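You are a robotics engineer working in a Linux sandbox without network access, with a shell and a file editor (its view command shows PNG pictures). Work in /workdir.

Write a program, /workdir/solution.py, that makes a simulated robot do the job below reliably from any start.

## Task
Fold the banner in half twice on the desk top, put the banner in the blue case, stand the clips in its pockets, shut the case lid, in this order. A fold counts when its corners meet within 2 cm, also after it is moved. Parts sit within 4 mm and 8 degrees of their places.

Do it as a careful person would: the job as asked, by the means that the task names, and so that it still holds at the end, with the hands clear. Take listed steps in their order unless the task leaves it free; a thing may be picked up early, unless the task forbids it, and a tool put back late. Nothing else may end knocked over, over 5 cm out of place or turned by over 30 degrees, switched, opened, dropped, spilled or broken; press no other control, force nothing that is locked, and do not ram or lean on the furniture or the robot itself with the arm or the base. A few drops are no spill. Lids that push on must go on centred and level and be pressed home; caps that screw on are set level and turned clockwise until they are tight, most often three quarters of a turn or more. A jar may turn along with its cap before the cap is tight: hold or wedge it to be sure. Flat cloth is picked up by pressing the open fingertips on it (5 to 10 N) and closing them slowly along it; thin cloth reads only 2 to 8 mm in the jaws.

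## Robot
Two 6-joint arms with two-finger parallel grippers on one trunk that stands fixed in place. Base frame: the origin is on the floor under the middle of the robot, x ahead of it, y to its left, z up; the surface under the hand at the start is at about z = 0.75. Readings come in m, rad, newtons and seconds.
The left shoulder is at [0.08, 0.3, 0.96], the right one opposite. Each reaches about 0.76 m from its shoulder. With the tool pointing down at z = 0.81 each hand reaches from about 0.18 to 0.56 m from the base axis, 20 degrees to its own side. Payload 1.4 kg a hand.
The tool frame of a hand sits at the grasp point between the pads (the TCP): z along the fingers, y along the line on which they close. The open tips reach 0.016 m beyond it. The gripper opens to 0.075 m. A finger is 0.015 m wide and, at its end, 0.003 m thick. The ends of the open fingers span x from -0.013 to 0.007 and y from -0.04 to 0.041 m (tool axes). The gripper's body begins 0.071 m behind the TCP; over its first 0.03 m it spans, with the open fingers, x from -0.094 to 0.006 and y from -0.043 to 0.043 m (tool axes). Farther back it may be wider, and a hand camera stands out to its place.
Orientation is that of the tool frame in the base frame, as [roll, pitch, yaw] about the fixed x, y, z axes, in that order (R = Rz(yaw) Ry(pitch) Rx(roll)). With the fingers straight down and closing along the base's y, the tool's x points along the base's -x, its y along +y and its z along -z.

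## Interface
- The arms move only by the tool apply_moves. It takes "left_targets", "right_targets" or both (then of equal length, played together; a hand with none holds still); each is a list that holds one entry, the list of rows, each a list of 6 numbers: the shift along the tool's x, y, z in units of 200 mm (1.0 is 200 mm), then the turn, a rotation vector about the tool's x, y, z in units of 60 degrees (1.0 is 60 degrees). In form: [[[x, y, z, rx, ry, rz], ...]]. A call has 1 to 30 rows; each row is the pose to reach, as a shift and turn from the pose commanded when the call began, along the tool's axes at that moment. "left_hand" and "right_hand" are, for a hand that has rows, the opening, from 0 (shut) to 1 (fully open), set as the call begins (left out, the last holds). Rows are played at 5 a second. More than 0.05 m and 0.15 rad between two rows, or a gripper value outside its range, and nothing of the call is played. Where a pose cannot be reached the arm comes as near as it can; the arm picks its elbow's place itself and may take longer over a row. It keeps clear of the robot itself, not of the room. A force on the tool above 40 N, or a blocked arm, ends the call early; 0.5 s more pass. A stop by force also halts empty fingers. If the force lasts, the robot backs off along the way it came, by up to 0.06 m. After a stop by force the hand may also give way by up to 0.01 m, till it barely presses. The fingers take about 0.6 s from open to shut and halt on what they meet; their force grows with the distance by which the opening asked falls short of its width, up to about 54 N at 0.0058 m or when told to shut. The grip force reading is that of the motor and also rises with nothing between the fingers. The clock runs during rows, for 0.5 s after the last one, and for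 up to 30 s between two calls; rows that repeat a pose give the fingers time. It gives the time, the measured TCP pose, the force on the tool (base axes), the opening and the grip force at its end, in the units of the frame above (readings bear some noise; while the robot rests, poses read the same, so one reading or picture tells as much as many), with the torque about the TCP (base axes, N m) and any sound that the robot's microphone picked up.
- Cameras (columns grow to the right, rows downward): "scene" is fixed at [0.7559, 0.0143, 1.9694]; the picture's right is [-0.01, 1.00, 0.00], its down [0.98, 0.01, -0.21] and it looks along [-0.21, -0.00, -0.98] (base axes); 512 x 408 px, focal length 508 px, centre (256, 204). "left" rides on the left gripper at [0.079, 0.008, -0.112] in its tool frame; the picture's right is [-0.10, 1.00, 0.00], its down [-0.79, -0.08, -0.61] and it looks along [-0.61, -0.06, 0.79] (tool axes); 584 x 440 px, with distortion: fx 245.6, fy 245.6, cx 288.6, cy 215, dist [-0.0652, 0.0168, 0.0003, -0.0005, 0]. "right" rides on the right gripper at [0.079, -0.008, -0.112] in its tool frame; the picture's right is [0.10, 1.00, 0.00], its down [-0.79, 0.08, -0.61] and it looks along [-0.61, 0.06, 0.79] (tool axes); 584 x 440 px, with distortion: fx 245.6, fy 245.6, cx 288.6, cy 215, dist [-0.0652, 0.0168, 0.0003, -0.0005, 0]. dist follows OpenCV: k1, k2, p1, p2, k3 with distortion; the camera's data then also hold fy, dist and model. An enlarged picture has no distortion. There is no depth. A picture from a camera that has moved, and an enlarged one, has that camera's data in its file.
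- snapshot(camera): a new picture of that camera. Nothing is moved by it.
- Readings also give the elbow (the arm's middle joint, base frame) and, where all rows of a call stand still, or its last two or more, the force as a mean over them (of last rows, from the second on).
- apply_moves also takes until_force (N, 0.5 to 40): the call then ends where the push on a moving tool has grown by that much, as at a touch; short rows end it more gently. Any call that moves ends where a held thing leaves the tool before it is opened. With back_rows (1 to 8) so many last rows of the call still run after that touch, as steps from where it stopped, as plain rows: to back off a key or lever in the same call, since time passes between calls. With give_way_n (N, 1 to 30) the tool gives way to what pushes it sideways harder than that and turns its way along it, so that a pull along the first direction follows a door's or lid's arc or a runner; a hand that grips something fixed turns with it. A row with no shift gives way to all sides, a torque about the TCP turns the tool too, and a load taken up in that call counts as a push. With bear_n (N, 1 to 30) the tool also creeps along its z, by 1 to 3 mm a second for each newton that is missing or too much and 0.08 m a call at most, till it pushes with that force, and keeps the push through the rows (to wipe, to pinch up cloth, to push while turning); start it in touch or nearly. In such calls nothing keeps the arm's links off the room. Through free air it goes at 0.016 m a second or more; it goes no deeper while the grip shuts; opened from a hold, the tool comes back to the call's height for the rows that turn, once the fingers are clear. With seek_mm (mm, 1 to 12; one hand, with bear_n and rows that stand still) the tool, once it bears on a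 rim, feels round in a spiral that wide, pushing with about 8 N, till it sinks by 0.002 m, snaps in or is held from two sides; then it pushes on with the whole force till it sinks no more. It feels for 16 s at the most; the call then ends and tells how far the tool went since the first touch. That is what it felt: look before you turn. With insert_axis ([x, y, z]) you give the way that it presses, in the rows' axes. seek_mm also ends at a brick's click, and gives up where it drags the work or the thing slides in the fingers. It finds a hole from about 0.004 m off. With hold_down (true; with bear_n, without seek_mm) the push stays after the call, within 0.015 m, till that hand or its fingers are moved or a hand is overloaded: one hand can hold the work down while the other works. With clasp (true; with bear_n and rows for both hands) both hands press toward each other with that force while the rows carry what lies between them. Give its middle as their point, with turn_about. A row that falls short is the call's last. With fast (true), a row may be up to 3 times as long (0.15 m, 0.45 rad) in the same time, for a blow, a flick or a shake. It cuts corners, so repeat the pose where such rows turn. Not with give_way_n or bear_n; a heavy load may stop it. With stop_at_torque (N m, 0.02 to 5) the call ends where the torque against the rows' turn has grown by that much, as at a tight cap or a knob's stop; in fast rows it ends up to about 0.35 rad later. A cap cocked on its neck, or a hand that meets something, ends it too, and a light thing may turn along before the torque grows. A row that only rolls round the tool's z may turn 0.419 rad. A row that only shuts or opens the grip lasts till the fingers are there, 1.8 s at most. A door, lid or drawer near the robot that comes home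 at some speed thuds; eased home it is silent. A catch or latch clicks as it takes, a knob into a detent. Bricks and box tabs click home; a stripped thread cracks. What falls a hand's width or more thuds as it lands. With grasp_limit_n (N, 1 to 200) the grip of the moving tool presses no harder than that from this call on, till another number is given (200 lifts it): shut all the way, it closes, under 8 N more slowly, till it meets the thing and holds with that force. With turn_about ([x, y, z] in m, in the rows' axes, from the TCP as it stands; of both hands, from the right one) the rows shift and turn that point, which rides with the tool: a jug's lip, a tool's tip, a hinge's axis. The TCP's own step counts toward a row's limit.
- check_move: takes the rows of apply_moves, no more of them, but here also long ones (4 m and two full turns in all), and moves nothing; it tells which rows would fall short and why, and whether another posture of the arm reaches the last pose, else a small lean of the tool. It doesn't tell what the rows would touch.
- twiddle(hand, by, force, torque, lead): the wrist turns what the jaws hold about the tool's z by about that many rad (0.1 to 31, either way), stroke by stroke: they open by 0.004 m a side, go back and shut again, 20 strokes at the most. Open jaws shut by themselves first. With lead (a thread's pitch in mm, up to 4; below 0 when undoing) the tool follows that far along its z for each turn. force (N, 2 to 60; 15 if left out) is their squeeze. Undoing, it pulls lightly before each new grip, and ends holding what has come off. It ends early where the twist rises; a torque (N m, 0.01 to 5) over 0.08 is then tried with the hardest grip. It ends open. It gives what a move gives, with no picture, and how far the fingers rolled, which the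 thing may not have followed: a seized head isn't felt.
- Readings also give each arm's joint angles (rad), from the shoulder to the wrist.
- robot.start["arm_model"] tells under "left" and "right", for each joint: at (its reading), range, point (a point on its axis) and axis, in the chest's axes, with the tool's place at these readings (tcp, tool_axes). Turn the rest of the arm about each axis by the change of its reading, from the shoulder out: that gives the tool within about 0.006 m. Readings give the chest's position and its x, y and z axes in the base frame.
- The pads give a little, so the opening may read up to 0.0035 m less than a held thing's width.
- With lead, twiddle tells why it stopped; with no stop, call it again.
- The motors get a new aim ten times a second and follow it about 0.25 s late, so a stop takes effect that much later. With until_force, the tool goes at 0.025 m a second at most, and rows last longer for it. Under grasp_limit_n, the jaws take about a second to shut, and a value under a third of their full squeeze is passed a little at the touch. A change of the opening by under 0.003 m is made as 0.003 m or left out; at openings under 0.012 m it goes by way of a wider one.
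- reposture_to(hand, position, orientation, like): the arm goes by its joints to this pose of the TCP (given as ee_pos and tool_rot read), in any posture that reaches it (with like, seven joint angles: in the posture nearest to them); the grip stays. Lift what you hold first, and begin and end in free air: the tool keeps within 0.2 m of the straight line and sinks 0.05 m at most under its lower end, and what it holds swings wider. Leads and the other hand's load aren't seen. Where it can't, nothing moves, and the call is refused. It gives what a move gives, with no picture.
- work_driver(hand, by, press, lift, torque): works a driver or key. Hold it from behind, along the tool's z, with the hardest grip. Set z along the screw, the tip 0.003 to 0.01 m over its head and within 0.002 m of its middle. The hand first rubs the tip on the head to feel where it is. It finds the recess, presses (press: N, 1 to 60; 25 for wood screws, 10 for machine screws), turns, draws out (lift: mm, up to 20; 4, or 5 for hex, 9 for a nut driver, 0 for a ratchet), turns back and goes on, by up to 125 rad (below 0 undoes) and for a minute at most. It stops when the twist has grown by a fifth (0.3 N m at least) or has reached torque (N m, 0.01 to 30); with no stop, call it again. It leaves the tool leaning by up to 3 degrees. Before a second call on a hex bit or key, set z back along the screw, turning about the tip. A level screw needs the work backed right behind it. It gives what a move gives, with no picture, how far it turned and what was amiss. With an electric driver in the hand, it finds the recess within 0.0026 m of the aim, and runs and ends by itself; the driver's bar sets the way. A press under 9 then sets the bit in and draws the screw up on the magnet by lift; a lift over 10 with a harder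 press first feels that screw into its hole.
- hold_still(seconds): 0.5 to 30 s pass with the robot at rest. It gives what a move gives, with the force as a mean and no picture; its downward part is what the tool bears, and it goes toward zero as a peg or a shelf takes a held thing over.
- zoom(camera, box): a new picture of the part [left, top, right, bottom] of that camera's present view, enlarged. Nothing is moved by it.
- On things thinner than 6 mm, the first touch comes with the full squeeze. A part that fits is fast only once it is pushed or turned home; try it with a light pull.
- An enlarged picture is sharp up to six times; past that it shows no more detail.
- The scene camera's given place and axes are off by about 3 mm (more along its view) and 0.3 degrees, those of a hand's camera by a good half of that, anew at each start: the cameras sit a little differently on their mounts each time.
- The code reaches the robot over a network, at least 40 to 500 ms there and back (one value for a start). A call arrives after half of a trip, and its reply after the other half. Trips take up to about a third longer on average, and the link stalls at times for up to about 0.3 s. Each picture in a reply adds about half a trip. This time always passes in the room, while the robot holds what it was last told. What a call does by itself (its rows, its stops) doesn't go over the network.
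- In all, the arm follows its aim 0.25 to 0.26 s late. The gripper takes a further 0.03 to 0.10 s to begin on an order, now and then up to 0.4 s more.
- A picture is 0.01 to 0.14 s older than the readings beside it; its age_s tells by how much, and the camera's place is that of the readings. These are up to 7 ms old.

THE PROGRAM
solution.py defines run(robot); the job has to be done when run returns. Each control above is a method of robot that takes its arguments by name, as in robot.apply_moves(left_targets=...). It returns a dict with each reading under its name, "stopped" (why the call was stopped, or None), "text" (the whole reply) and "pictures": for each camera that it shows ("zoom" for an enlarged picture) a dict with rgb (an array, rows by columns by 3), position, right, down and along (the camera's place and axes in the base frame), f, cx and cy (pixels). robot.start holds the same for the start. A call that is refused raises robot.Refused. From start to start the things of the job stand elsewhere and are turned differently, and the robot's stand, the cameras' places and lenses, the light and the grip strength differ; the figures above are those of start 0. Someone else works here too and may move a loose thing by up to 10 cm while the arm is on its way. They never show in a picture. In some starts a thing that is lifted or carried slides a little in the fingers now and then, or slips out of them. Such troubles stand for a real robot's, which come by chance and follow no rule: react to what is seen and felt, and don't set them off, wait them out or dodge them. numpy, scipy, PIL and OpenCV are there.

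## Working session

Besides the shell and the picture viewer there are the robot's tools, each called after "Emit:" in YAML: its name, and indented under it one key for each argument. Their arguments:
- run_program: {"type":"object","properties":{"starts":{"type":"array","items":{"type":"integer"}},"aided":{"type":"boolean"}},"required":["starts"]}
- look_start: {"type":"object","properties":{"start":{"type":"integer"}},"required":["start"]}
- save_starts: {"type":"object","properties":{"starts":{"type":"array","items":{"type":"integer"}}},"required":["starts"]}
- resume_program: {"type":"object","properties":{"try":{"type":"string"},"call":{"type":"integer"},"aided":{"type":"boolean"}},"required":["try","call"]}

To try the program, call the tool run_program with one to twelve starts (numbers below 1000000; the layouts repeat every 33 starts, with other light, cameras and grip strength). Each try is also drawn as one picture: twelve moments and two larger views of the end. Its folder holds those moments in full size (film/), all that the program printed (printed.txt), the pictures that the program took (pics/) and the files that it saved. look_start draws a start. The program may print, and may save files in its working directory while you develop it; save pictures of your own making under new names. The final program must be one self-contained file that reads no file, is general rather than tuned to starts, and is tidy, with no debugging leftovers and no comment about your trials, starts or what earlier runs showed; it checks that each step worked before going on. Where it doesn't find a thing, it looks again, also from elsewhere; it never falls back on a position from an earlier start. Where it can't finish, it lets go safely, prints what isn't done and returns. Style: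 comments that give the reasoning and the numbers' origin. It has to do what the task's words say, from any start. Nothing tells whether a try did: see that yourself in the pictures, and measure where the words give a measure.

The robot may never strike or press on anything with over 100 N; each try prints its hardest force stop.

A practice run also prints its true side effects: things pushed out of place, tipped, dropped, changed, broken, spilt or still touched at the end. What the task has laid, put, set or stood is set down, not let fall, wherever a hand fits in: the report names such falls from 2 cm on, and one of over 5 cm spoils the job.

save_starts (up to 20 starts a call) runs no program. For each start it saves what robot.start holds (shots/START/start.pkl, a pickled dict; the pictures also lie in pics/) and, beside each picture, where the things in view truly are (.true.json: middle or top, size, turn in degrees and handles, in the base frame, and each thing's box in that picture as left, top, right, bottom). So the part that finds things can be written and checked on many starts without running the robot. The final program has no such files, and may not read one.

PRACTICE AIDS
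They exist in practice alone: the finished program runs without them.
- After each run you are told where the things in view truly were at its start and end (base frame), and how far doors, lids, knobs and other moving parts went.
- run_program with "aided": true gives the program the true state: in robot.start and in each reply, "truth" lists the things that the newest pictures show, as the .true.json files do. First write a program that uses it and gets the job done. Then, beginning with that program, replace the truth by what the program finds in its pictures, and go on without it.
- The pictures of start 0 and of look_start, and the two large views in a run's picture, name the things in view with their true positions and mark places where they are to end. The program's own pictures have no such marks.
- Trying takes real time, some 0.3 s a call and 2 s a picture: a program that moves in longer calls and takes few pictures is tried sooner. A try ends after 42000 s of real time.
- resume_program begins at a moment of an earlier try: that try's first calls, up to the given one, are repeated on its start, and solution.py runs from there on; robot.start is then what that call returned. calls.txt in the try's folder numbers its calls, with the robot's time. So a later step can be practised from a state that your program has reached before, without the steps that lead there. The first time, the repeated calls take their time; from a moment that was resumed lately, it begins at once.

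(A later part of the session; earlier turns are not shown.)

```bash
cd /workdir && cat src/20_pictures.py src/25_fitting.py src/27_models.py
```

```text
# ---------------------------------------------------------------------------------------------
# Pictures
# ---------------------------------------------------------------------------------------------


class Camera:
    """A picture together with the place that it was taken from."""

    def __init__(self, picture):
        self.rgb = np.asarray(picture["rgb"])
        self.position = np.array(picture["position"], float)
        self.axes = np.array([picture["right"], picture["down"], picture["along"]], float).T
        self.focal = np.array([picture["f"], picture.get("fy", picture["f"])], float)
        # The given centre counts from the picture's corner, the pixel indices from a pixel's middle.
        self.centre = np.array([picture["cx"], picture["cy"]], float) - 0.5
        self.lens = np.array(picture.get("dist", np.zeros(5)), float)

    def moved(self, change, pivot):
        """This camera shifted by change[:3] and turned about the pivot by change[3:]."""
        camera, spin = copy(self), turn(change[3:])
        camera.position, camera.axes = pivot + spin @ (self.position - pivot) + change[:3], spin @ self.axes
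        return camera

    def pixels(self, points):
        local = (np.asarray(points) - self.position) @ self.axes
        depth = np.maximum(local[..., 2], 1e-3)
        x, y = np.clip(local[..., 0] / depth, -3, 3), np.clip(local[..., 1] / depth, -3, 3)
        k1, k2, p1, p2, k3 = self.lens
        r2 = x * x + y * y
        radial = 1 + r2 * (k1 + r2 * (k2 + r2 * k3))
        bent = np.stack([x * radial + 2 * p1 * x * y + p2 * (r2 + 2 * x * x),
                         y * radial + p1 * (r2 + 2 * y * y) + 2 * p2 * x * y], -1)
        return bent * self.focal + self.centre

    def rays(self, pixels):
        flat = ((np.asarray(pixels, float) - self.centre) / self.focal).reshape(-1, 1, 2)
        straight = cv2.undistortPoints(flat, np.eye(3), self.lens).reshape(-1, 2)
        return np.column_stack([straight, np.ones(len(straight))]) @ self.axes.T

    def on_plane(self, pixels, height):
        rays = self.rays(pixels)
        reach = (DESK_Z + height - self.position[2]) / np.minimum(rays[:, 2], -1e-3)
        return (self.position + rays * reach[:, None])[:, :2]

    def sample(self, image, points, outside=0):
        """The values of an image of this camera where the points (an array of rows and columns) show."""
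        where = self.pixels(points).astype(np.float32)
        return cv2.remap(image, where[..., 0], where[..., 1], cv2.INTER_LINEAR, borderValue=(outside,) * 4)


def tints(rgb):
    """Logarithmic red-to-green and blue-to-green ratios, which shadows leave alone, and the brightness."""
    logs = np.log(cv2.GaussianBlur(rgb.astype(np.float32), (0, 0), 0.6) + 6)
    return logs[..., 0] - logs[..., 1], logs[..., 2] - logs[..., 1], logs.mean(-1)


def purpleness(rgb):
    """About 0.55 on the banner's ground, 0.15 on its print and near 0 on desk, robot, case and clips."""
    red, blue, _ = tints(rgb)
    return np.where(blue > -0.05, 0.55 * blue + 0.83 * red, np.minimum(0.55 * blue + 0.83 * red, 0)).astype(np.float32)


def blueness(rgb):
    """1 on the case, about a half on the banner and 0 on the desk, grey things and clips."""
    red, blue, _ = tints(rgb)
    return np.clip((blue - red - 0.1) / 0.7, 0, 1)


def orangeness(rgb):
    """1 on the clips and 0 on the desk."""
    red, blue, _ = tints(rgb)
    return np.clip((red - blue - 0.55) / 0.6, 0, 1)


def disc(radius):
    return cv2.getStructuringElement(cv2.MORPH_ELLIPSE, (2 * radius + 1, 2 * radius + 1))


def fill_hull(mask, pixels):
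    cv2.fillConvexPoly(mask, cv2.convexHull(np.clip(pixels, -4000, 4000).round().astype(np.int32)), 1)


def box_corners(low, high):
    return np.array(list(product(*zip(low, high))))


class Chart:
    """A level rectangle over the desk as a grid of cells: rows run along x, columns along y."""

    def __init__(self, low, high, height=0.0, cell=0.001):
        self.low, self.cell = np.array(low, float), cell
        x, y = (np.arange(low[k], high[k], cell) for k in (0, 1))
        self.points = np.stack([*np.meshgrid(x, y, indexing="ij"), np.full((len(x), len(y)), DESK_Z + height)], -1)

    def read(self, image, places):
        """An image's values at places on the desk."""
        cells = (np.asarray(places) - self.low) / self.cell
        return ndimage.map_coordinates(image, np.moveaxis(cells, -1, 0), order=1)

    def outline(self, mask):
        """The longest outline in a mask, counterclockwise on the desk."""
        contours, _ = cv2.findContours(mask.astype(np.uint8), cv2.RETR_EXTERNAL, cv2.CHAIN_APPROX_NONE)
        line = self.low + max(contours, key=len)[:, 0, ::-1] * self.cell
        return line if cv2.contourArea(line.astype(np.float32), True) > 0 else line[::-1]
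# ---------------------------------------------------------------------------------------------
# Fitting box models to pictures
# ---------------------------------------------------------------------------------------------


class Solid:
    """A thing made of boxes, each either in the thing's colour (paint 1) or not (paint 0)."""

    def __init__(self, middles, axes, halves, paints, counts):
        self.middles, self.axes, self.halves, self.paints, self.counts = middles, axes, halves, paints, counts

    @classmethod
    def of(cls, boxes, spacing):
        """From (low corner, high corner, paint) triples; edges are sampled about every spacing metres."""
        low, high, paints = (np.array(column, float) for column in zip(*boxes))
        halves = (high - low) / 2
        counts = np.round(2 * halves / spacing).astype(int)
        return cls((low + high) / 2, np.tile(np.eye(3), (len(boxes), 1, 1)), halves, paints, counts)

    def placed(self, origin, axes):
        return Solid(origin + self.middles @ axes.T, axes @ self.axes, self.halves, self.paints, self.counts)

    def as_screen(self):
        """This solid as something that only hides others."""
        return Solid(self.middles, self.axes, self.halves, 0 * self.paints, 0 * self.counts)

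    def __add__(self, other):
        return Solid(*(np.concatenate([mine, theirs]) for mine, theirs in zip(vars(self).values(), vars(other).values())))

    def edges(self):
        """Points along all edges, and the edges' directions."""
        box, along, spots = edge_pattern(self.counts.tobytes())
        points = self.middles[box] + np.einsum("nij,nj->ni", self.axes[box], spots * self.halves[box])
        return points, self.axes[box, :, along]

    def trace(self, origin, rays):
        """The paint that each ray meets first, and after how many ray lengths."""
        starts = np.einsum("bi,bij->bj", origin - self.middles, self.axes)
        paint, depth = np.zeros(len(rays)), np.full(len(rays), np.inf)
        for start, axes, half, own in zip(starts, self.axes, self.halves, self.paints):
            slowness = 1 / (rays @ axes + 1e-12)
            middle, spread = -start * slowness, half * np.abs(slowness)
            enter, leave = (middle - spread).max(1), (middle + spread).min(1)
            hit = (enter < leave) & (enter > 0) & (enter < depth)
            paint[hit], depth[hit] = own, enter[hit]
        return paint, depth


@lru_cache(maxsize=None)
def edge_pattern(counts):
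    """For each sample on the edges of boxes: its box, the axis of its edge and its place in half sizes."""
    rows = []
    for box, count in enumerate(np.frombuffer(counts, int).reshape(-1, 3)):
        for along, first, second in product(range(3), (-1, 1), (-1, 1)):
            for share in (np.arange(count[along]) + 0.5) / max(count[along], 1):
                rows.append([box, along, *np.roll([2 * share - 1, first, second], along)])
    rows = np.array(rows)
    return rows[:, 0].astype(int), rows[:, 1].astype(int), rows[:, 2:]


def look_up(image, pixels):
    pixels = pixels.astype(np.float32)
    return cv2.remap(image, pixels[..., 0], pixels[..., 1], cv2.INTER_CUBIC, borderMode=cv2.BORDER_REPLICATE)


class EdgeMatch:
    """Where the colour edges of a solid show in a picture, searched across the places where they are expected."""

    def __init__(self, solid, camera, colour, reach, hidden=None):
        points, directions = solid.edges()
        pixels = camera.pixels(points)
        normals = camera.pixels(points + 1e-3 * directions) - pixels
        normals = normals[:, ::-1] * [-1, 1] / (np.linalg.norm(normals, axis=1, keepdims=True) + 1e-9)
        inside = ((pixels > 3) & (pixels < np.array(colour.shape[::-1]) - 4)).all(1)
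        inside &= (points - camera.position) @ camera.axes[:, 2] > 0.03
        if hidden is not None:
            inside &= look_up(hidden.astype(np.float32), pixels[None])[0] < 0.5
        index = np.flatnonzero(inside)
        index = index[solid.trace(camera.position, points[index] - camera.position)[1] > 0.998]
        self.index, self.expected = index[:0], 0
        if len(index) == 0:
            return
        sides = [solid.trace(camera.position, camera.rays(pixels[index] + step * normals[index]))[0] for step in (0.2, -0.2)]
        rise = sides[0] - sides[1]
        index, normals = index[rise != 0], (normals[index] * rise[:, None])[rise != 0]
        self.expected = len(index)
        if len(index) == 0:
            return
        # Of the steps toward the thing's colour, the nearest clear one is taken.
        steps = np.arange(-reach - 1.5, reach + 1.6, 0.5)
        profile = look_up(colour, pixels[index, None] + steps[None, :, None] * normals[:, None])
        gain, steps = profile[:, 6:] - profile[:, :-6], steps[3:-3]
        best = (gain * (1 - 0.5 * np.abs(steps) / reach)).argmax(1)
        spots = pixels[index] + steps[best, None] * normals
        # Blur mixes the two sides' colours linearly, so their shares give the edge to a fraction of a pixel.
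        steps = np.arange(-2.5, 2.6, 0.5)
        mix = look_up(camera.rgb.astype(np.float32), spots[:, None] + steps[None, :, None] * normals[:, None])
        contrast = mix[:, -1] - mix[:, 0]
        share = np.einsum("nsc,nc->ns", mix - mix[:, :1], contrast) / ((contrast**2).sum(1, keepdims=True) + 1)
        spots += (2.5 - 0.5 * (np.clip(share, 0, 1).sum(1) - 0.5))[:, None] * normals
        clear = gain[np.arange(len(best)), best] > 0.35
        if hidden is not None:
            clear &= look_up(hidden.astype(np.float32), spots[None])[0] < 0.5
        self.index, self.spots, self.normals = index[clear], spots[clear], normals[clear]

    def misfit(self, points, camera):
        if len(self.index) == 0:
            return np.zeros(0)
        return ((camera.pixels(points[self.index]) - self.spots) * self.normals).sum(1)


def fit_edges(build, guess, spread, colour, reaches, hidden=None):
    """Adjust numbers till the (solid, camera) pair that build makes of them fits the edges in the picture.

    spread tells how far off each guess may be. Returns the numbers, their covariance,
    and the share of the expected edges that were found in their place.
    """
    guess, spread = np.array(guess, float), np.array(spread, float)
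    change = np.zeros(len(guess))

    def misfit(change):
        solid, camera = build(guess + change * spread)
        return match.misfit(solid.edges()[0], camera)

    for reach in reaches:
        match = EdgeMatch(*build(guess + change * spread), colour, reach, hidden)
        best = least_squares(lambda c: np.append(misfit(c), 0.5 * c), change, loss="cauchy",
                             f_scale=max(0.5, reach / 5), max_nfev=10)
        change = best.x
    # Neighbouring edge points err alike, so each counts as if it were off by two pixels.
    covariance = np.linalg.inv(best.jac.T @ best.jac / 2**2 + np.eye(len(guess))) * np.outer(spread, spread)
    return guess + change * spread, covariance, (np.abs(misfit(change)) < 1.5).sum() / max(match.expected, 12)
# ---------------------------------------------------------------------------------------------
# The case and the clips
# ---------------------------------------------------------------------------------------------

# The case's own frame lies on the desk under its middle, with x toward the hinge.
# The sizes were measured by fitting these boxes to pictures from many sides.
CASE_HALF, CASE_INSIDE, CASE_RIM, CASE_FLOOR = 0.1277, 0.125, 0.041, 0.004
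FRAME_TOP, DIVIDER_X = 0.012, (-0.0675, -0.0625)
POCKET_X, POCKET_YS, POCKET_HALF = -0.0962, (-0.09, -0.03, 0.03, 0.09), (0.0137, 0.0212)
HINGE = np.array([0.131, 0.0, 0.046])
LID_OPEN, LID_LENGTH = np.radians(105), 0.258
TAB_END, TAB_HALF = 0.28, 0.025
CLIP_HALF, CLIP_HEIGHT, CLIP_WALL = (0.02, 0.0125), 0.03, 0.004


def case_body():
    """Floor, divider, walls, rounded corners and the grey frame. The pockets' edges show at the frame's top."""
    outer, inner, end, foot = CASE_HALF, CASE_INSIDE, 0.122, 0.003
    boxes = [([-inner, -inner, foot], [inner, inner, CASE_FLOOR], 1),
             ([DIVIDER_X[0], -inner, foot], [DIVIDER_X[1], inner, FRAME_TOP + 0.002], 1)]
    for near, far in ((-outer, -inner), (inner, outer)):
        boxes += [([near, -end, foot], [far, end, CASE_RIM], 1), ([-end, near, foot], [end, far, CASE_RIM], 1)]
    for x, y in product((-0.124, 0.124), repeat=2):
        boxes.append(([x - 0.0022, y - 0.0022, foot], [x + 0.0022, y + 0.0022, CASE_RIM], 1))
    front, back = POCKET_X - POCKET_HALF[0], POCKET_X + POCKET_HALF[0]
    for near, far in ((-inner, front), (back, DIVIDER_X[0])):
        boxes.append(([near, -inner, CASE_FLOOR], [far, inner, FRAME_TOP], 0))
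    cuts = [-inner] + [y + side * POCKET_HALF[1] for y in POCKET_YS for side in (-1, 1)] + [inner]
    boxes += [([front, cuts[k], CASE_FLOOR], [back, cuts[k + 1], FRAME_TOP], k % 2) for k in range(len(cuts) - 1)]
    return Solid.of(boxes, 0.007)


CASE_BODY = case_body()
# The lid as it lies when shut, seen from the hinge.
CASE_LID = Solid.of([([-LID_LENGTH, -0.1272, -0.002], [-0.001, 0.1272, 0.002], 1)], 0.007)


def yawed(yaw):
    return turn(UP * yaw)


class Case:
    """Where the case stands and how far its lid is open."""

    def __init__(self, x, y, yaw, lid=LID_OPEN):
        self.place, self.yaw, self.lid = np.array([x, y]), yaw, lid

    def point(self, local):
        return at(self.place, 0) + np.asarray(local) @ yawed(self.yaw).T

    def local(self, points):
        return (np.asarray(points) - at(self.place, 0)) @ yawed(self.yaw)

    def solid(self):
        return (CASE_BODY + CASE_LID.placed(HINGE, turn([0, self.lid, 0]))).placed(at(self.place, 0), yawed(self.yaw))

    def on_lid(self, radius, y=0.0, above=0.0):
        """The point of the lid this far from the hinge."""
        return self.point(HINGE + turn([0, self.lid, 0]) @ [-radius, y, above])

    def clearance(self, hand, pose, walls=True):
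        """How far the arm stays from the lid, and from the case's body."""
        middles, radii = arm_spheres(hand, pose)
        local = self.local(middles)
        from_hinge = (local - HINGE) @ turn([0, self.lid, 0])
        beyond = [np.abs(from_hinge + [TAB_END / 2, 0, 0]) - [TAB_END / 2, CASE_HALF, 0.004]]
        if walls:
            beyond.append(np.abs(local) - [CASE_HALF, CASE_HALF, CASE_RIM])
        return float((np.linalg.norm(np.maximum(beyond, 0), axis=-1) - radii).min())


# A clip is a channel that is open upward and at its ends; its frame lies under its middle, x along it.
CLIP = Solid.of([([-CLIP_HALF[0], near, 0], [CLIP_HALF[0], far, top], 1) for near, far, top in (
    (-CLIP_HALF[1], CLIP_WALL - CLIP_HALF[1], CLIP_HEIGHT), (CLIP_HALF[1] - CLIP_WALL, CLIP_HALF[1], CLIP_HEIGHT),
    (CLIP_WALL - CLIP_HALF[1], CLIP_HALF[1] - CLIP_WALL, CLIP_WALL))], 0.003)
```

```bash
cd /workdir && cat src/30_bannerview.py src/35_clipview.py src/40_eyes.py src/45_calibration.py
```

```text
# ---------------------------------------------------------------------------------------------
# Seeing the banner
# ---------------------------------------------------------------------------------------------

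# Measured on the flat banner: its sides, and the middle of the pale stripe inside each short side.
LONG, SHORT, STRIPE = 0.40, 0.30, 0.03


class Tip:
    """A pointed place of the banner's outline, with the two edges that leave it."""

    def __init__(self, place, edges, index):
        self.place, self.edges, self.index = place, edges, index
        self.inward = unit(edges[0] + edges[1])
        self.angle = float(np.arccos(np.clip(edges[0] @ edges[1], -1, 1)))
        self.stripe = 0.0  # how clearly the stripe lies as it does at a true corner, 0 to 1
        self.long_edge = None


class BannerView:
    """The banner's outline on the desk and the tips of that outline, from one picture."""

    def __init__(self, camera, low, high, height=0.002):
        self.camera = camera
        self.chart = chart = Chart(low, high, height)
        self.tint = camera.sample(np.where(camera.hidden, 0, purpleness(camera.rgb)), chart.points)
        self.hidden = cv2.dilate(camera.sample(camera.hidden.astype(np.uint8), chart.points, 1), disc(4))
        self.hidden[[0, 1, -2, -1]] = self.hidden[:, [0, 1, -2, -1]] = 1
        ground = cv2.morphologyEx((self.tint > 0.3).astype(np.uint8), cv2.MORPH_OPEN, disc(1))
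        # The print is too pale to tell from the floor by itself, but it is never far from the ground colour.
        mask = ground | (cv2.morphologyEx(ground, cv2.MORPH_CLOSE, disc(11)) & (self.tint > 0.06))
        labels, count = ndimage.label(ndimage.binary_fill_holes(cv2.morphologyEx(mask, cv2.MORPH_CLOSE, disc(2))))
        sizes = np.bincount(labels.ravel(), minlength=2)[1:]
        self.mask = labels == 1 + sizes.argmax()
        self.area = sizes.max() * chart.cell**2
        self.found = self.area > 4e-4
        self.tips = []
        if self.found:
            self.middle = chart.points[self.mask][:, :2].mean(0)
            self.line = self._even(chart.outline(self.mask))
            self._find_tips()

    @staticmethod
    def _even(line):
        """The outline smoothed and with one point for each millimetre."""
        line = ndimage.gaussian_filter1d(line, 1.5, axis=0, mode="wrap")
        line = np.vstack([line, line[:1]])
        run = np.append(0, np.cumsum(np.linalg.norm(np.diff(line, axis=0), axis=1)))
        steps = np.arange(0, run[-1], 0.001)
        return np.column_stack([np.interp(steps, run, line[:, k]) for k in (0, 1)])

    def _find_tips(self):
        line = self.line
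        ahead, behind = np.roll(line, -18, 0) - line, np.roll(line, 18, 0) - line
        opening = (np.arctan2(behind[:, 1], behind[:, 0]) - np.arctan2(ahead[:, 1], ahead[:, 0])) % (2 * np.pi)
        sharpest = (opening == ndimage.minimum_filter1d(opening, 31, mode="wrap")) & (opening < np.radians(140))
        for index in np.flatnonzero(sharpest & (self.chart.read(self.hidden, line) == 0)):
            sides = [line[(index + sign * np.arange(5, 26)) % len(line)] for sign in (1, -1)]
            edges = [unit(side[10:].mean(0) - side[:10].mean(0)) for side in sides]
            tip = Tip(line[index], edges, index)
            if np.radians(55) < tip.angle < np.radians(125):
                along = np.linalg.solve(np.array([edges[0], -edges[1]]).T, sides[1].mean(0) - sides[0].mean(0))
                meeting = sides[0].mean(0) + along[0] * edges[0]
                if norm(meeting - tip.place) < 0.007:
                    tip.place = meeting
                    self._find_stripe(tip)
            self.tips.append(tip)

    def printed(self, corners):
        """The share of the banner within a convex figure that is pale print."""
        figure = np.zeros(self.mask.shape, np.uint8)
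        fill_hull(figure, ((np.array(corners) - self.chart.low) / self.chart.cell)[:, ::-1])
        inside = (figure & cv2.erode(self.mask.astype(np.uint8), disc(4))) > 0
        return ((self.tint < 0.35) & inside).sum() / max(inside.sum(), 1)

    def _find_stripe(self, tip):
        """A true corner, unlike a fold, has the stripe beside one edge, ending on the other."""
        sideways = np.linspace(0.006, 0.022, 5)[:, None]
        depths = np.arange(0.005, 0.056, 0.001)
        for long_edge, short_edge in (tip.edges, tip.edges[::-1]):
            patch = tip.place + sideways[..., None] * short_edge + depths[None, :, None] * long_edge
            inside = self.chart.read(self.mask.astype(np.float32), patch) > 0.5
            pale = ((self.chart.read(self.tint, patch) < 0.4) & inside).mean(0)
            dark = ((self.chart.read(self.tint, patch) > 0.4) & inside).mean(0)
            for middle in np.arange(STRIPE - 0.009, STRIPE + 0.005, 0.001):
                off = depths - middle
                score = min(pale[abs(off) < 0.0015].mean(), dark[off < -0.008].mean(),
                            dark[(off > 0.008) & (off < 0.016)].mean())
                if score > tip.stripe:
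                    tip.stripe, tip.long_edge = score, long_edge
# ---------------------------------------------------------------------------------------------
# Seeing the clips
# ---------------------------------------------------------------------------------------------


class Clip:
    """Where a clip stands on the desk; its yaw is that of its length, and counts up to half a turn."""

    def __init__(self, x, y, yaw, foot=0.0):
        self.place, self.yaw, self.foot = np.array([x, y]), yaw, foot

    def solid(self):
        return CLIP.placed(at(self.place, self.foot), yawed(self.yaw))

    def corners(self):
        half = np.array([*CLIP_HALF, CLIP_HEIGHT])
        return at(self.place, self.foot) + box_corners(half * [-1, -1, 0], half) @ yawed(self.yaw).T


def orange_patches(camera):
    """The orange patches that are about as large as a clip on the desk would show there, as (place, mask)."""
    orange = ((orangeness(camera.rgb) > 0.5) & ~camera.hidden).astype(np.uint8)
    count, labels, stats, middles = cv2.connectedComponentsWithStats(cv2.morphologyEx(orange, cv2.MORPH_CLOSE, disc(1)))
    patches = []
    for label in range(1, count):
        place = camera.on_plane(middles[label][None], CLIP_HEIGHT / 2)[0]
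        expected = cv2.contourArea(cv2.convexHull(camera.pixels(Clip(*place, 0).corners()).astype(np.float32)))
        if 0.3 * expected < stats[label, cv2.CC_STAT_AREA] < 2.5 * expected:
            patches.append((place, labels == label))
    return patches


def fit_clip(camera, place, mask, foot_doubt=0.001):
    """The clip that shows as this patch, and the share of its outline that was found."""
    def overlap(yaw):
        drawn = np.zeros(mask.shape, np.uint8)
        fill_hull(drawn, camera.pixels(Clip(*place, yaw).corners()))
        return (mask & (drawn > 0)).sum() / (mask | (drawn > 0)).sum()

    yaw = max(np.arange(0, np.pi, np.pi / 12), key=overlap)
    size = np.sqrt(mask.sum())
    numbers, _, found = fit_edges(lambda v: (Clip(*v).solid(), camera), [*place, yaw, 0], [0.01, 0.01, 0.3, foot_doubt],
                                  orangeness(camera.rgb), (max(3, size / 6), max(3, size / 12), 3), camera.hidden)
    return Clip(*numbers), found
# ---------------------------------------------------------------------------------------------
# Looking
# ---------------------------------------------------------------------------------------------

# Drawn back and aside, the hands hide least of the desk from the scene camera.
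PARKED = {hand: (np.array([0.16, 0.5 * SIDE[hand], 1.0]), tool(0.9 * SIDE[hand])) for hand in HANDS}


class Eyes:
    """Takes pictures with the cameras' true places, and keeps track of the case."""

    def __init__(self, robot, arms):
        self.robot, self.arms = robot, arms
        self.overview = Camera(robot.start["pictures"]["scene"])
        self.scene_error = np.zeros(6)
        self.mount_error = {hand: np.zeros(6) for hand in HANDS}
        self.case = self.first_case = None

    def scene(self, points=None):
        """A picture of the scene camera, enlarged to just hold the given points."""
        if points is None:
            camera = Camera(self.robot.snapshot(camera="scene")["pictures"]["scene"])
        else:
            pixels, size = self.overview.pixels(points), np.array(self.overview.rgb.shape[1::-1])
            low = np.clip(np.floor(pixels.min(0)) - 3, 0, size - 20)
            high = np.clip(np.ceil(pixels.max(0)) + 4, low + 20, size)
            camera = Camera(self.robot.zoom(camera="scene", box=[int(v) for v in (*low, *high)])["pictures"]["zoom"])
        camera = camera.moved(self.scene_error, self.overview.position)
        camera.hidden = self._behind_arms(camera, HANDS)
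        return camera

    def from_hand(self, hand):
        arms = self.arms
        camera = Camera(self.robot.snapshot(camera=hand)["pictures"][hand])
        (read_at, read_axes), (point, axes) = arms.reading(hand), arms.pose(hand)
        camera = camera.moved(np.append(point - read_at, turn_between(read_axes, axes)), read_at)
        camera = camera.moved((self.mount_error[hand].reshape(2, 3) @ axes.T).ravel(), point)
        # The outline of fingers and gripper, traced in a picture and taken back into the tool's axes.
        mask = np.zeros(camera.rgb.shape[:2], np.uint8)
        finger = np.array([[0.007, 0, 0.017], [0.007, 0.004, 0.017], [-0.005, 0.016, -0.015], [-0.028, 0.06, -0.038],
                           [-0.045, 0.05, -0.055], [-0.045, 0, -0.04]]) + [0, arms.gap(hand) / 2, 0]
        body = np.array([[x, y, z] for x, z in ((-0.03, -0.038), (-0.06, -0.13)) for y in (-0.075, 0.075)])
        for part in (finger, finger * [1, -1, 1], body):
            fill_hull(mask, camera.pixels(point + part @ axes.T))
        camera.hidden = cv2.dilate(mask, disc(3)) > 0
        return camera

    def _behind_arms(self, camera, hands):
        """The pixels that the arms may hide, from generous boxes round their links."""
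        mask = np.zeros(camera.rgb.shape[:2], np.uint8)
        cube = box_corners([-1] * 3, [1] * 3)
        for hand in hands:
            point, axes = self.arms.pose(hand)
            chain = [np.append(ARM_ROOT[hand], SHOULDER_Z), np.array(self.arms.state[hand + "_elbow"]),
                     point - axes @ (WRIST_TO_TCP + [0, 0, WRIST_LINK]), point - axes @ (WRIST_TO_TCP - [0, 0, 0.05])]
            for start, end, girth in zip(chain, chain[1:], (0.04, 0.04, 0.05)):
                fill_hull(mask, camera.pixels(np.vstack([start + girth * cube, end + girth * cube])))
            half = self.arms.gap(hand) / 2
            fingers = np.vstack([box_corners([-0.013, -half - 0.004, 0], [0.007, half + 0.004, TIP]),
                                 box_corners([-0.085, -0.06, -0.11], [0.006, 0.06, -0.06])])
            for part in (fingers, box_corners([0, -0.03, -0.16], [0.105, 0.03, -0.09])):
                fill_hull(mask, camera.pixels(point + part @ axes.T))
        return mask > 0

    def find_case(self):
        """Look for the case all over the desk, and fit it in an enlarged picture. The hands should be parked."""
        camera = self.scene()
        colour = blueness(camera.rgb)
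        chart = Chart([0.1, -0.9], [0.8, 0.5], FRAME_TOP, 0.005)
        seen = camera.sample(np.where(camera.hidden, 0, colour - 0.5).astype(np.float32), chart.points)
        # From above it is a blue square with a grey frame round four pockets, and bare desk before and beside it.
        offsets = np.stack(np.meshgrid(*[np.arange(-0.22, 0.221, 0.005)] * 2, indexing="ij"), -1)
        yaws, scores = np.radians(np.arange(-36, 37, 6)), []
        for yaw in yaws:
            x, y = np.moveaxis(offsets @ yawed(yaw)[:2, :2], -1, 0)
            out = np.maximum(abs(x), abs(y)) - CASE_HALF
            pocket = (abs(x - POCKET_X) < POCKET_HALF[0]) & (np.abs(y[..., None] - POCKET_YS).min(-1) < POCKET_HALF[1])
            pattern = np.select([(out > 0.02) & (out < 0.05) & (x < 0), out > 0, pocket, x < DIVIDER_X[0]], [-1, 0, 2, -2], 1)
            scores.append(cv2.filter2D(seen, -1, pattern.astype(np.float32), borderType=cv2.BORDER_CONSTANT))
        score, yaw = np.max(scores, 0), yaws[np.argmax(scores, 0)]
        peaks = np.argwhere(score == ndimage.maximum_filter(score, 9))
        peaks = sorted(map(tuple, peaks), key=lambda peak: -score[peak])[:6]
        # Other blue things look much the same at this coarse scale; the edges tell them apart.
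        fits = [self._fit_case(camera, [*chart.points[peak][:2], yaw[peak]], (8, 5, 3)) for peak in peaks]
        guess = max(fits, key=lambda fit: fit[2])[0]
        camera = self.scene(Case(*guess).point(box_corners([-0.16, -0.16, 0], [0.2, 0.16, 0.1])))
        numbers, _, found = self._fit_case(camera, guess, (12, 6, 3))
        log('case', numbers.round(4), round(found, 2), [round(f[2], 2) for f in fits])
        if found > 0.5:
            self.case = Case(*numbers)
            self.first_case = self.first_case or self.case
        return found > 0.5

    @staticmethod
    def _fit_case(camera, guess, reaches):
        return fit_edges(lambda v: (Case(*v).solid(), camera), guess, [0.03, 0.03, 0.2], blueness(camera.rgb), reaches, camera.hidden)

    def register(self, camera, pivot, spread, reaches):
        """How a camera has to be shifted and turned to see the case where it stands."""
        solid = self.case.solid()
        return fit_edges(lambda change: (solid, camera.moved(change, pivot)), np.zeros(6), spread,
                         blueness(camera.rgb), reaches, camera.hidden)

    def desk(self, low, high):
        """An enlarged picture of a part of the desk, in which the lid with its purple label and orange tab is masked."""
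        camera = self.scene(box_corners(at(low, 0), at(high, 0.03)))
        mask = camera.hidden.astype(np.uint8)
        for length, half in ((LID_LENGTH, CASE_HALF), (TAB_END + 0.015, TAB_HALF + 0.015)):
            corners = product((0, length), (-half, half), (-0.005, 0.005))
            fill_hull(mask, camera.pixels([self.case.on_lid(*corner) for corner in corners]))
        camera.hidden = mask > 0
        return camera

    def banner(self):
        """The banner as it lies on the desk to the left of the case."""
        low, high = self.first_case.place + [-0.21, 0.1], self.first_case.place + [0.36, 0.76]
        return BannerView(self.desk(low, high), low, high)

    def clips(self):
        """The clips that stand on the desk to the left of the case."""
        camera = self.desk(self.first_case.place + [-0.22, 0.13], self.first_case.place + [0.45, 1.0])
        fits = [fit_clip(camera, *patch) for patch in orange_patches(camera)]
        log('clips', [(c.place.round(3), round(np.degrees(c.yaw)), round(f, 2)) for c, f in fits])
        return [clip for clip, found in fits if found > 0.3]
# ---------------------------------------------------------------------------------------------
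# Calibration: the hands lie several degrees from where they read, almost wholly through zero errors
# of the joints. A few looks at the case from each hand tell these, and the cameras' own errors.
# ---------------------------------------------------------------------------------------------

# Places of the TCP in the case's frame and the spots looked at: near ones first, all well above banner and clips.
VIEWPOINTS = {
    "right": [([-0.11, 0.0, 0.16], [-0.03, 0.0, 0.0]), ([-0.03, -0.12, 0.14], [-0.02, 0.0, 0.0]),
              ([-0.08, 0.27, 0.16], [-0.02, 0.0, 0.0])],
    "left": [([-0.12, 0.22, 0.17], [-0.02, 0.0, 0.0]), ([0.03, 0.3, 0.17], [0.0, 0.0, 0.0]),
             ([-0.12, 0.46, 0.2], [0.0, 0.0, 0.0])],
}


def looking_pose(hand, point, target):
    """A pose at the point whose camera has the target in the half of its picture that the fingers leave free."""
    way = target - point - UP * 0.11
    yaw = bearing(way)
    out = outward(hand, point)
    yaw = out + np.clip(wrap(yaw - out), -1.6, 1.6)
    tilt = max(0.0, np.arctan2(norm(way[:2]) + 0.08, -way[2]) - 0.35)
    return within_reach(hand, (point, tool(yaw, min(tilt, 0.8))))


class Calibration:
    """A linear least-squares estimate of the case's place, the scene camera's error and each arm's errors."""

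    def __init__(self, eyes):
        self.eyes, self.case = eyes, eyes.case
        mount = [0.0017] * 3 + [0.003] * 3
        spread = np.concatenate([[0.03, 0.03, 0.05], [0.003] * 3 + [0.005] * 3, [0.035] * 6, mount, [0.035] * 6, mount])
        self.normal, self.pull = np.diag(spread**-2.0), np.zeros(len(spread))
        self.slots = {"scene": slice(3, 9), "left": slice(9, 21), "right": slice(21, 33)}
        self.errors = np.zeros(len(spread))

    def add(self, name, effect, pivot, change, covariance):
        """Take in that a camera, as now corrected, still needed this change to fit the case."""
        rows = np.zeros((6, len(self.errors)))
        rows[:, self.slots[name]] = effect
        rows[:2, :2] = -np.eye(2)
        rows[:, 2] = -np.array([*across(pivot[:2] - self.case.place), 0, 0, 0, 1])
        weighted = rows.T @ np.linalg.inv(covariance)
        self.normal += weighted @ rows
        self.pull += weighted @ (change + rows @ self.errors)
        self.errors = np.linalg.solve(self.normal, self.pull)
        eyes = self.eyes
        eyes.case = Case(*self.case.place + self.errors[:2], self.case.yaw + self.errors[2])
        eyes.scene_error = self.errors[self.slots["scene"]]
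        for hand in HANDS:
            zero_error, eyes.mount_error[hand] = self.errors[self.slots[hand]].reshape(2, 6)
            eyes.arms.set_zero_error(hand, zero_error)

    def add_scene(self):
        eyes = self.eyes
        camera = eyes.scene(eyes.case.point(box_corners([-0.15, -0.15, 0], [0.2, 0.15, 0.1])))
        change, covariance, found = eyes.register(camera, camera.position, [0.02] * 6, (6, 3))
        log('cal scene', (change[:3]*1000).round(1), np.degrees(change[3:]).round(2), round(found, 2))
        if found > 0.4:
            self.add("scene", np.eye(6), camera.position, change, covariance)

    def add_view(self, hand, first):
        """Returns whether the case was made out."""
        eyes, arms = self.eyes, self.eyes.arms
        camera, (point, axes) = eyes.from_hand(hand), arms.pose(hand)
        # Before the first view is in, the picture may be thirty pixels off: several guesses are followed up.
        guesses = [np.zeros(6)]
        if first:
            guesses += [np.append(np.zeros(3), 0.06 * sign * axis) for axis in camera.axes.T for sign in (1, -1)]
        for guess in guesses:
            change, covariance, found = eyes.register(camera.moved(guess, point), point, [0.015] * 3 + [0.08] * 3,
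                                                      (24, 14, 8, 4, 3) if first else (10, 6, 4, 3))
            log('cal', hand, (change[:3]*1000).round(1), np.degrees(change[3:]+guess[3:]).round(2), round(found, 2))
            if found > 0.6:
                effect = jacobian(hand, arms.joints(hand))
                # Backlash, largest in the first joint, makes each posture a little different.
                play = effect @ np.diag(np.array([0.006, 0.003, 0.003, 0.003, 0.003, 0.003])**2) @ effect.T
                self.add(hand, np.hstack([effect, np.kron(np.eye(2), axes)]), point, change + guess, covariance + play)
                return True
        return False


def calibrate(eyes):
    arms = eyes.arms
    calibration = Calibration(eyes)
    calibration.add_scene()
    for hand in ("right", "left"):
        seen = 0
        for place, target in VIEWPOINTS[hand]:
            arms.go(hand, looking_pose(hand, eyes.case.point(place), eyes.case.point(target)), gap=0.0, speed=0.4, wait=1)
            seen += calibration.add_view(hand, seen == 0)
        arms.go(hand, PARKED[hand], speed=0.4)
```

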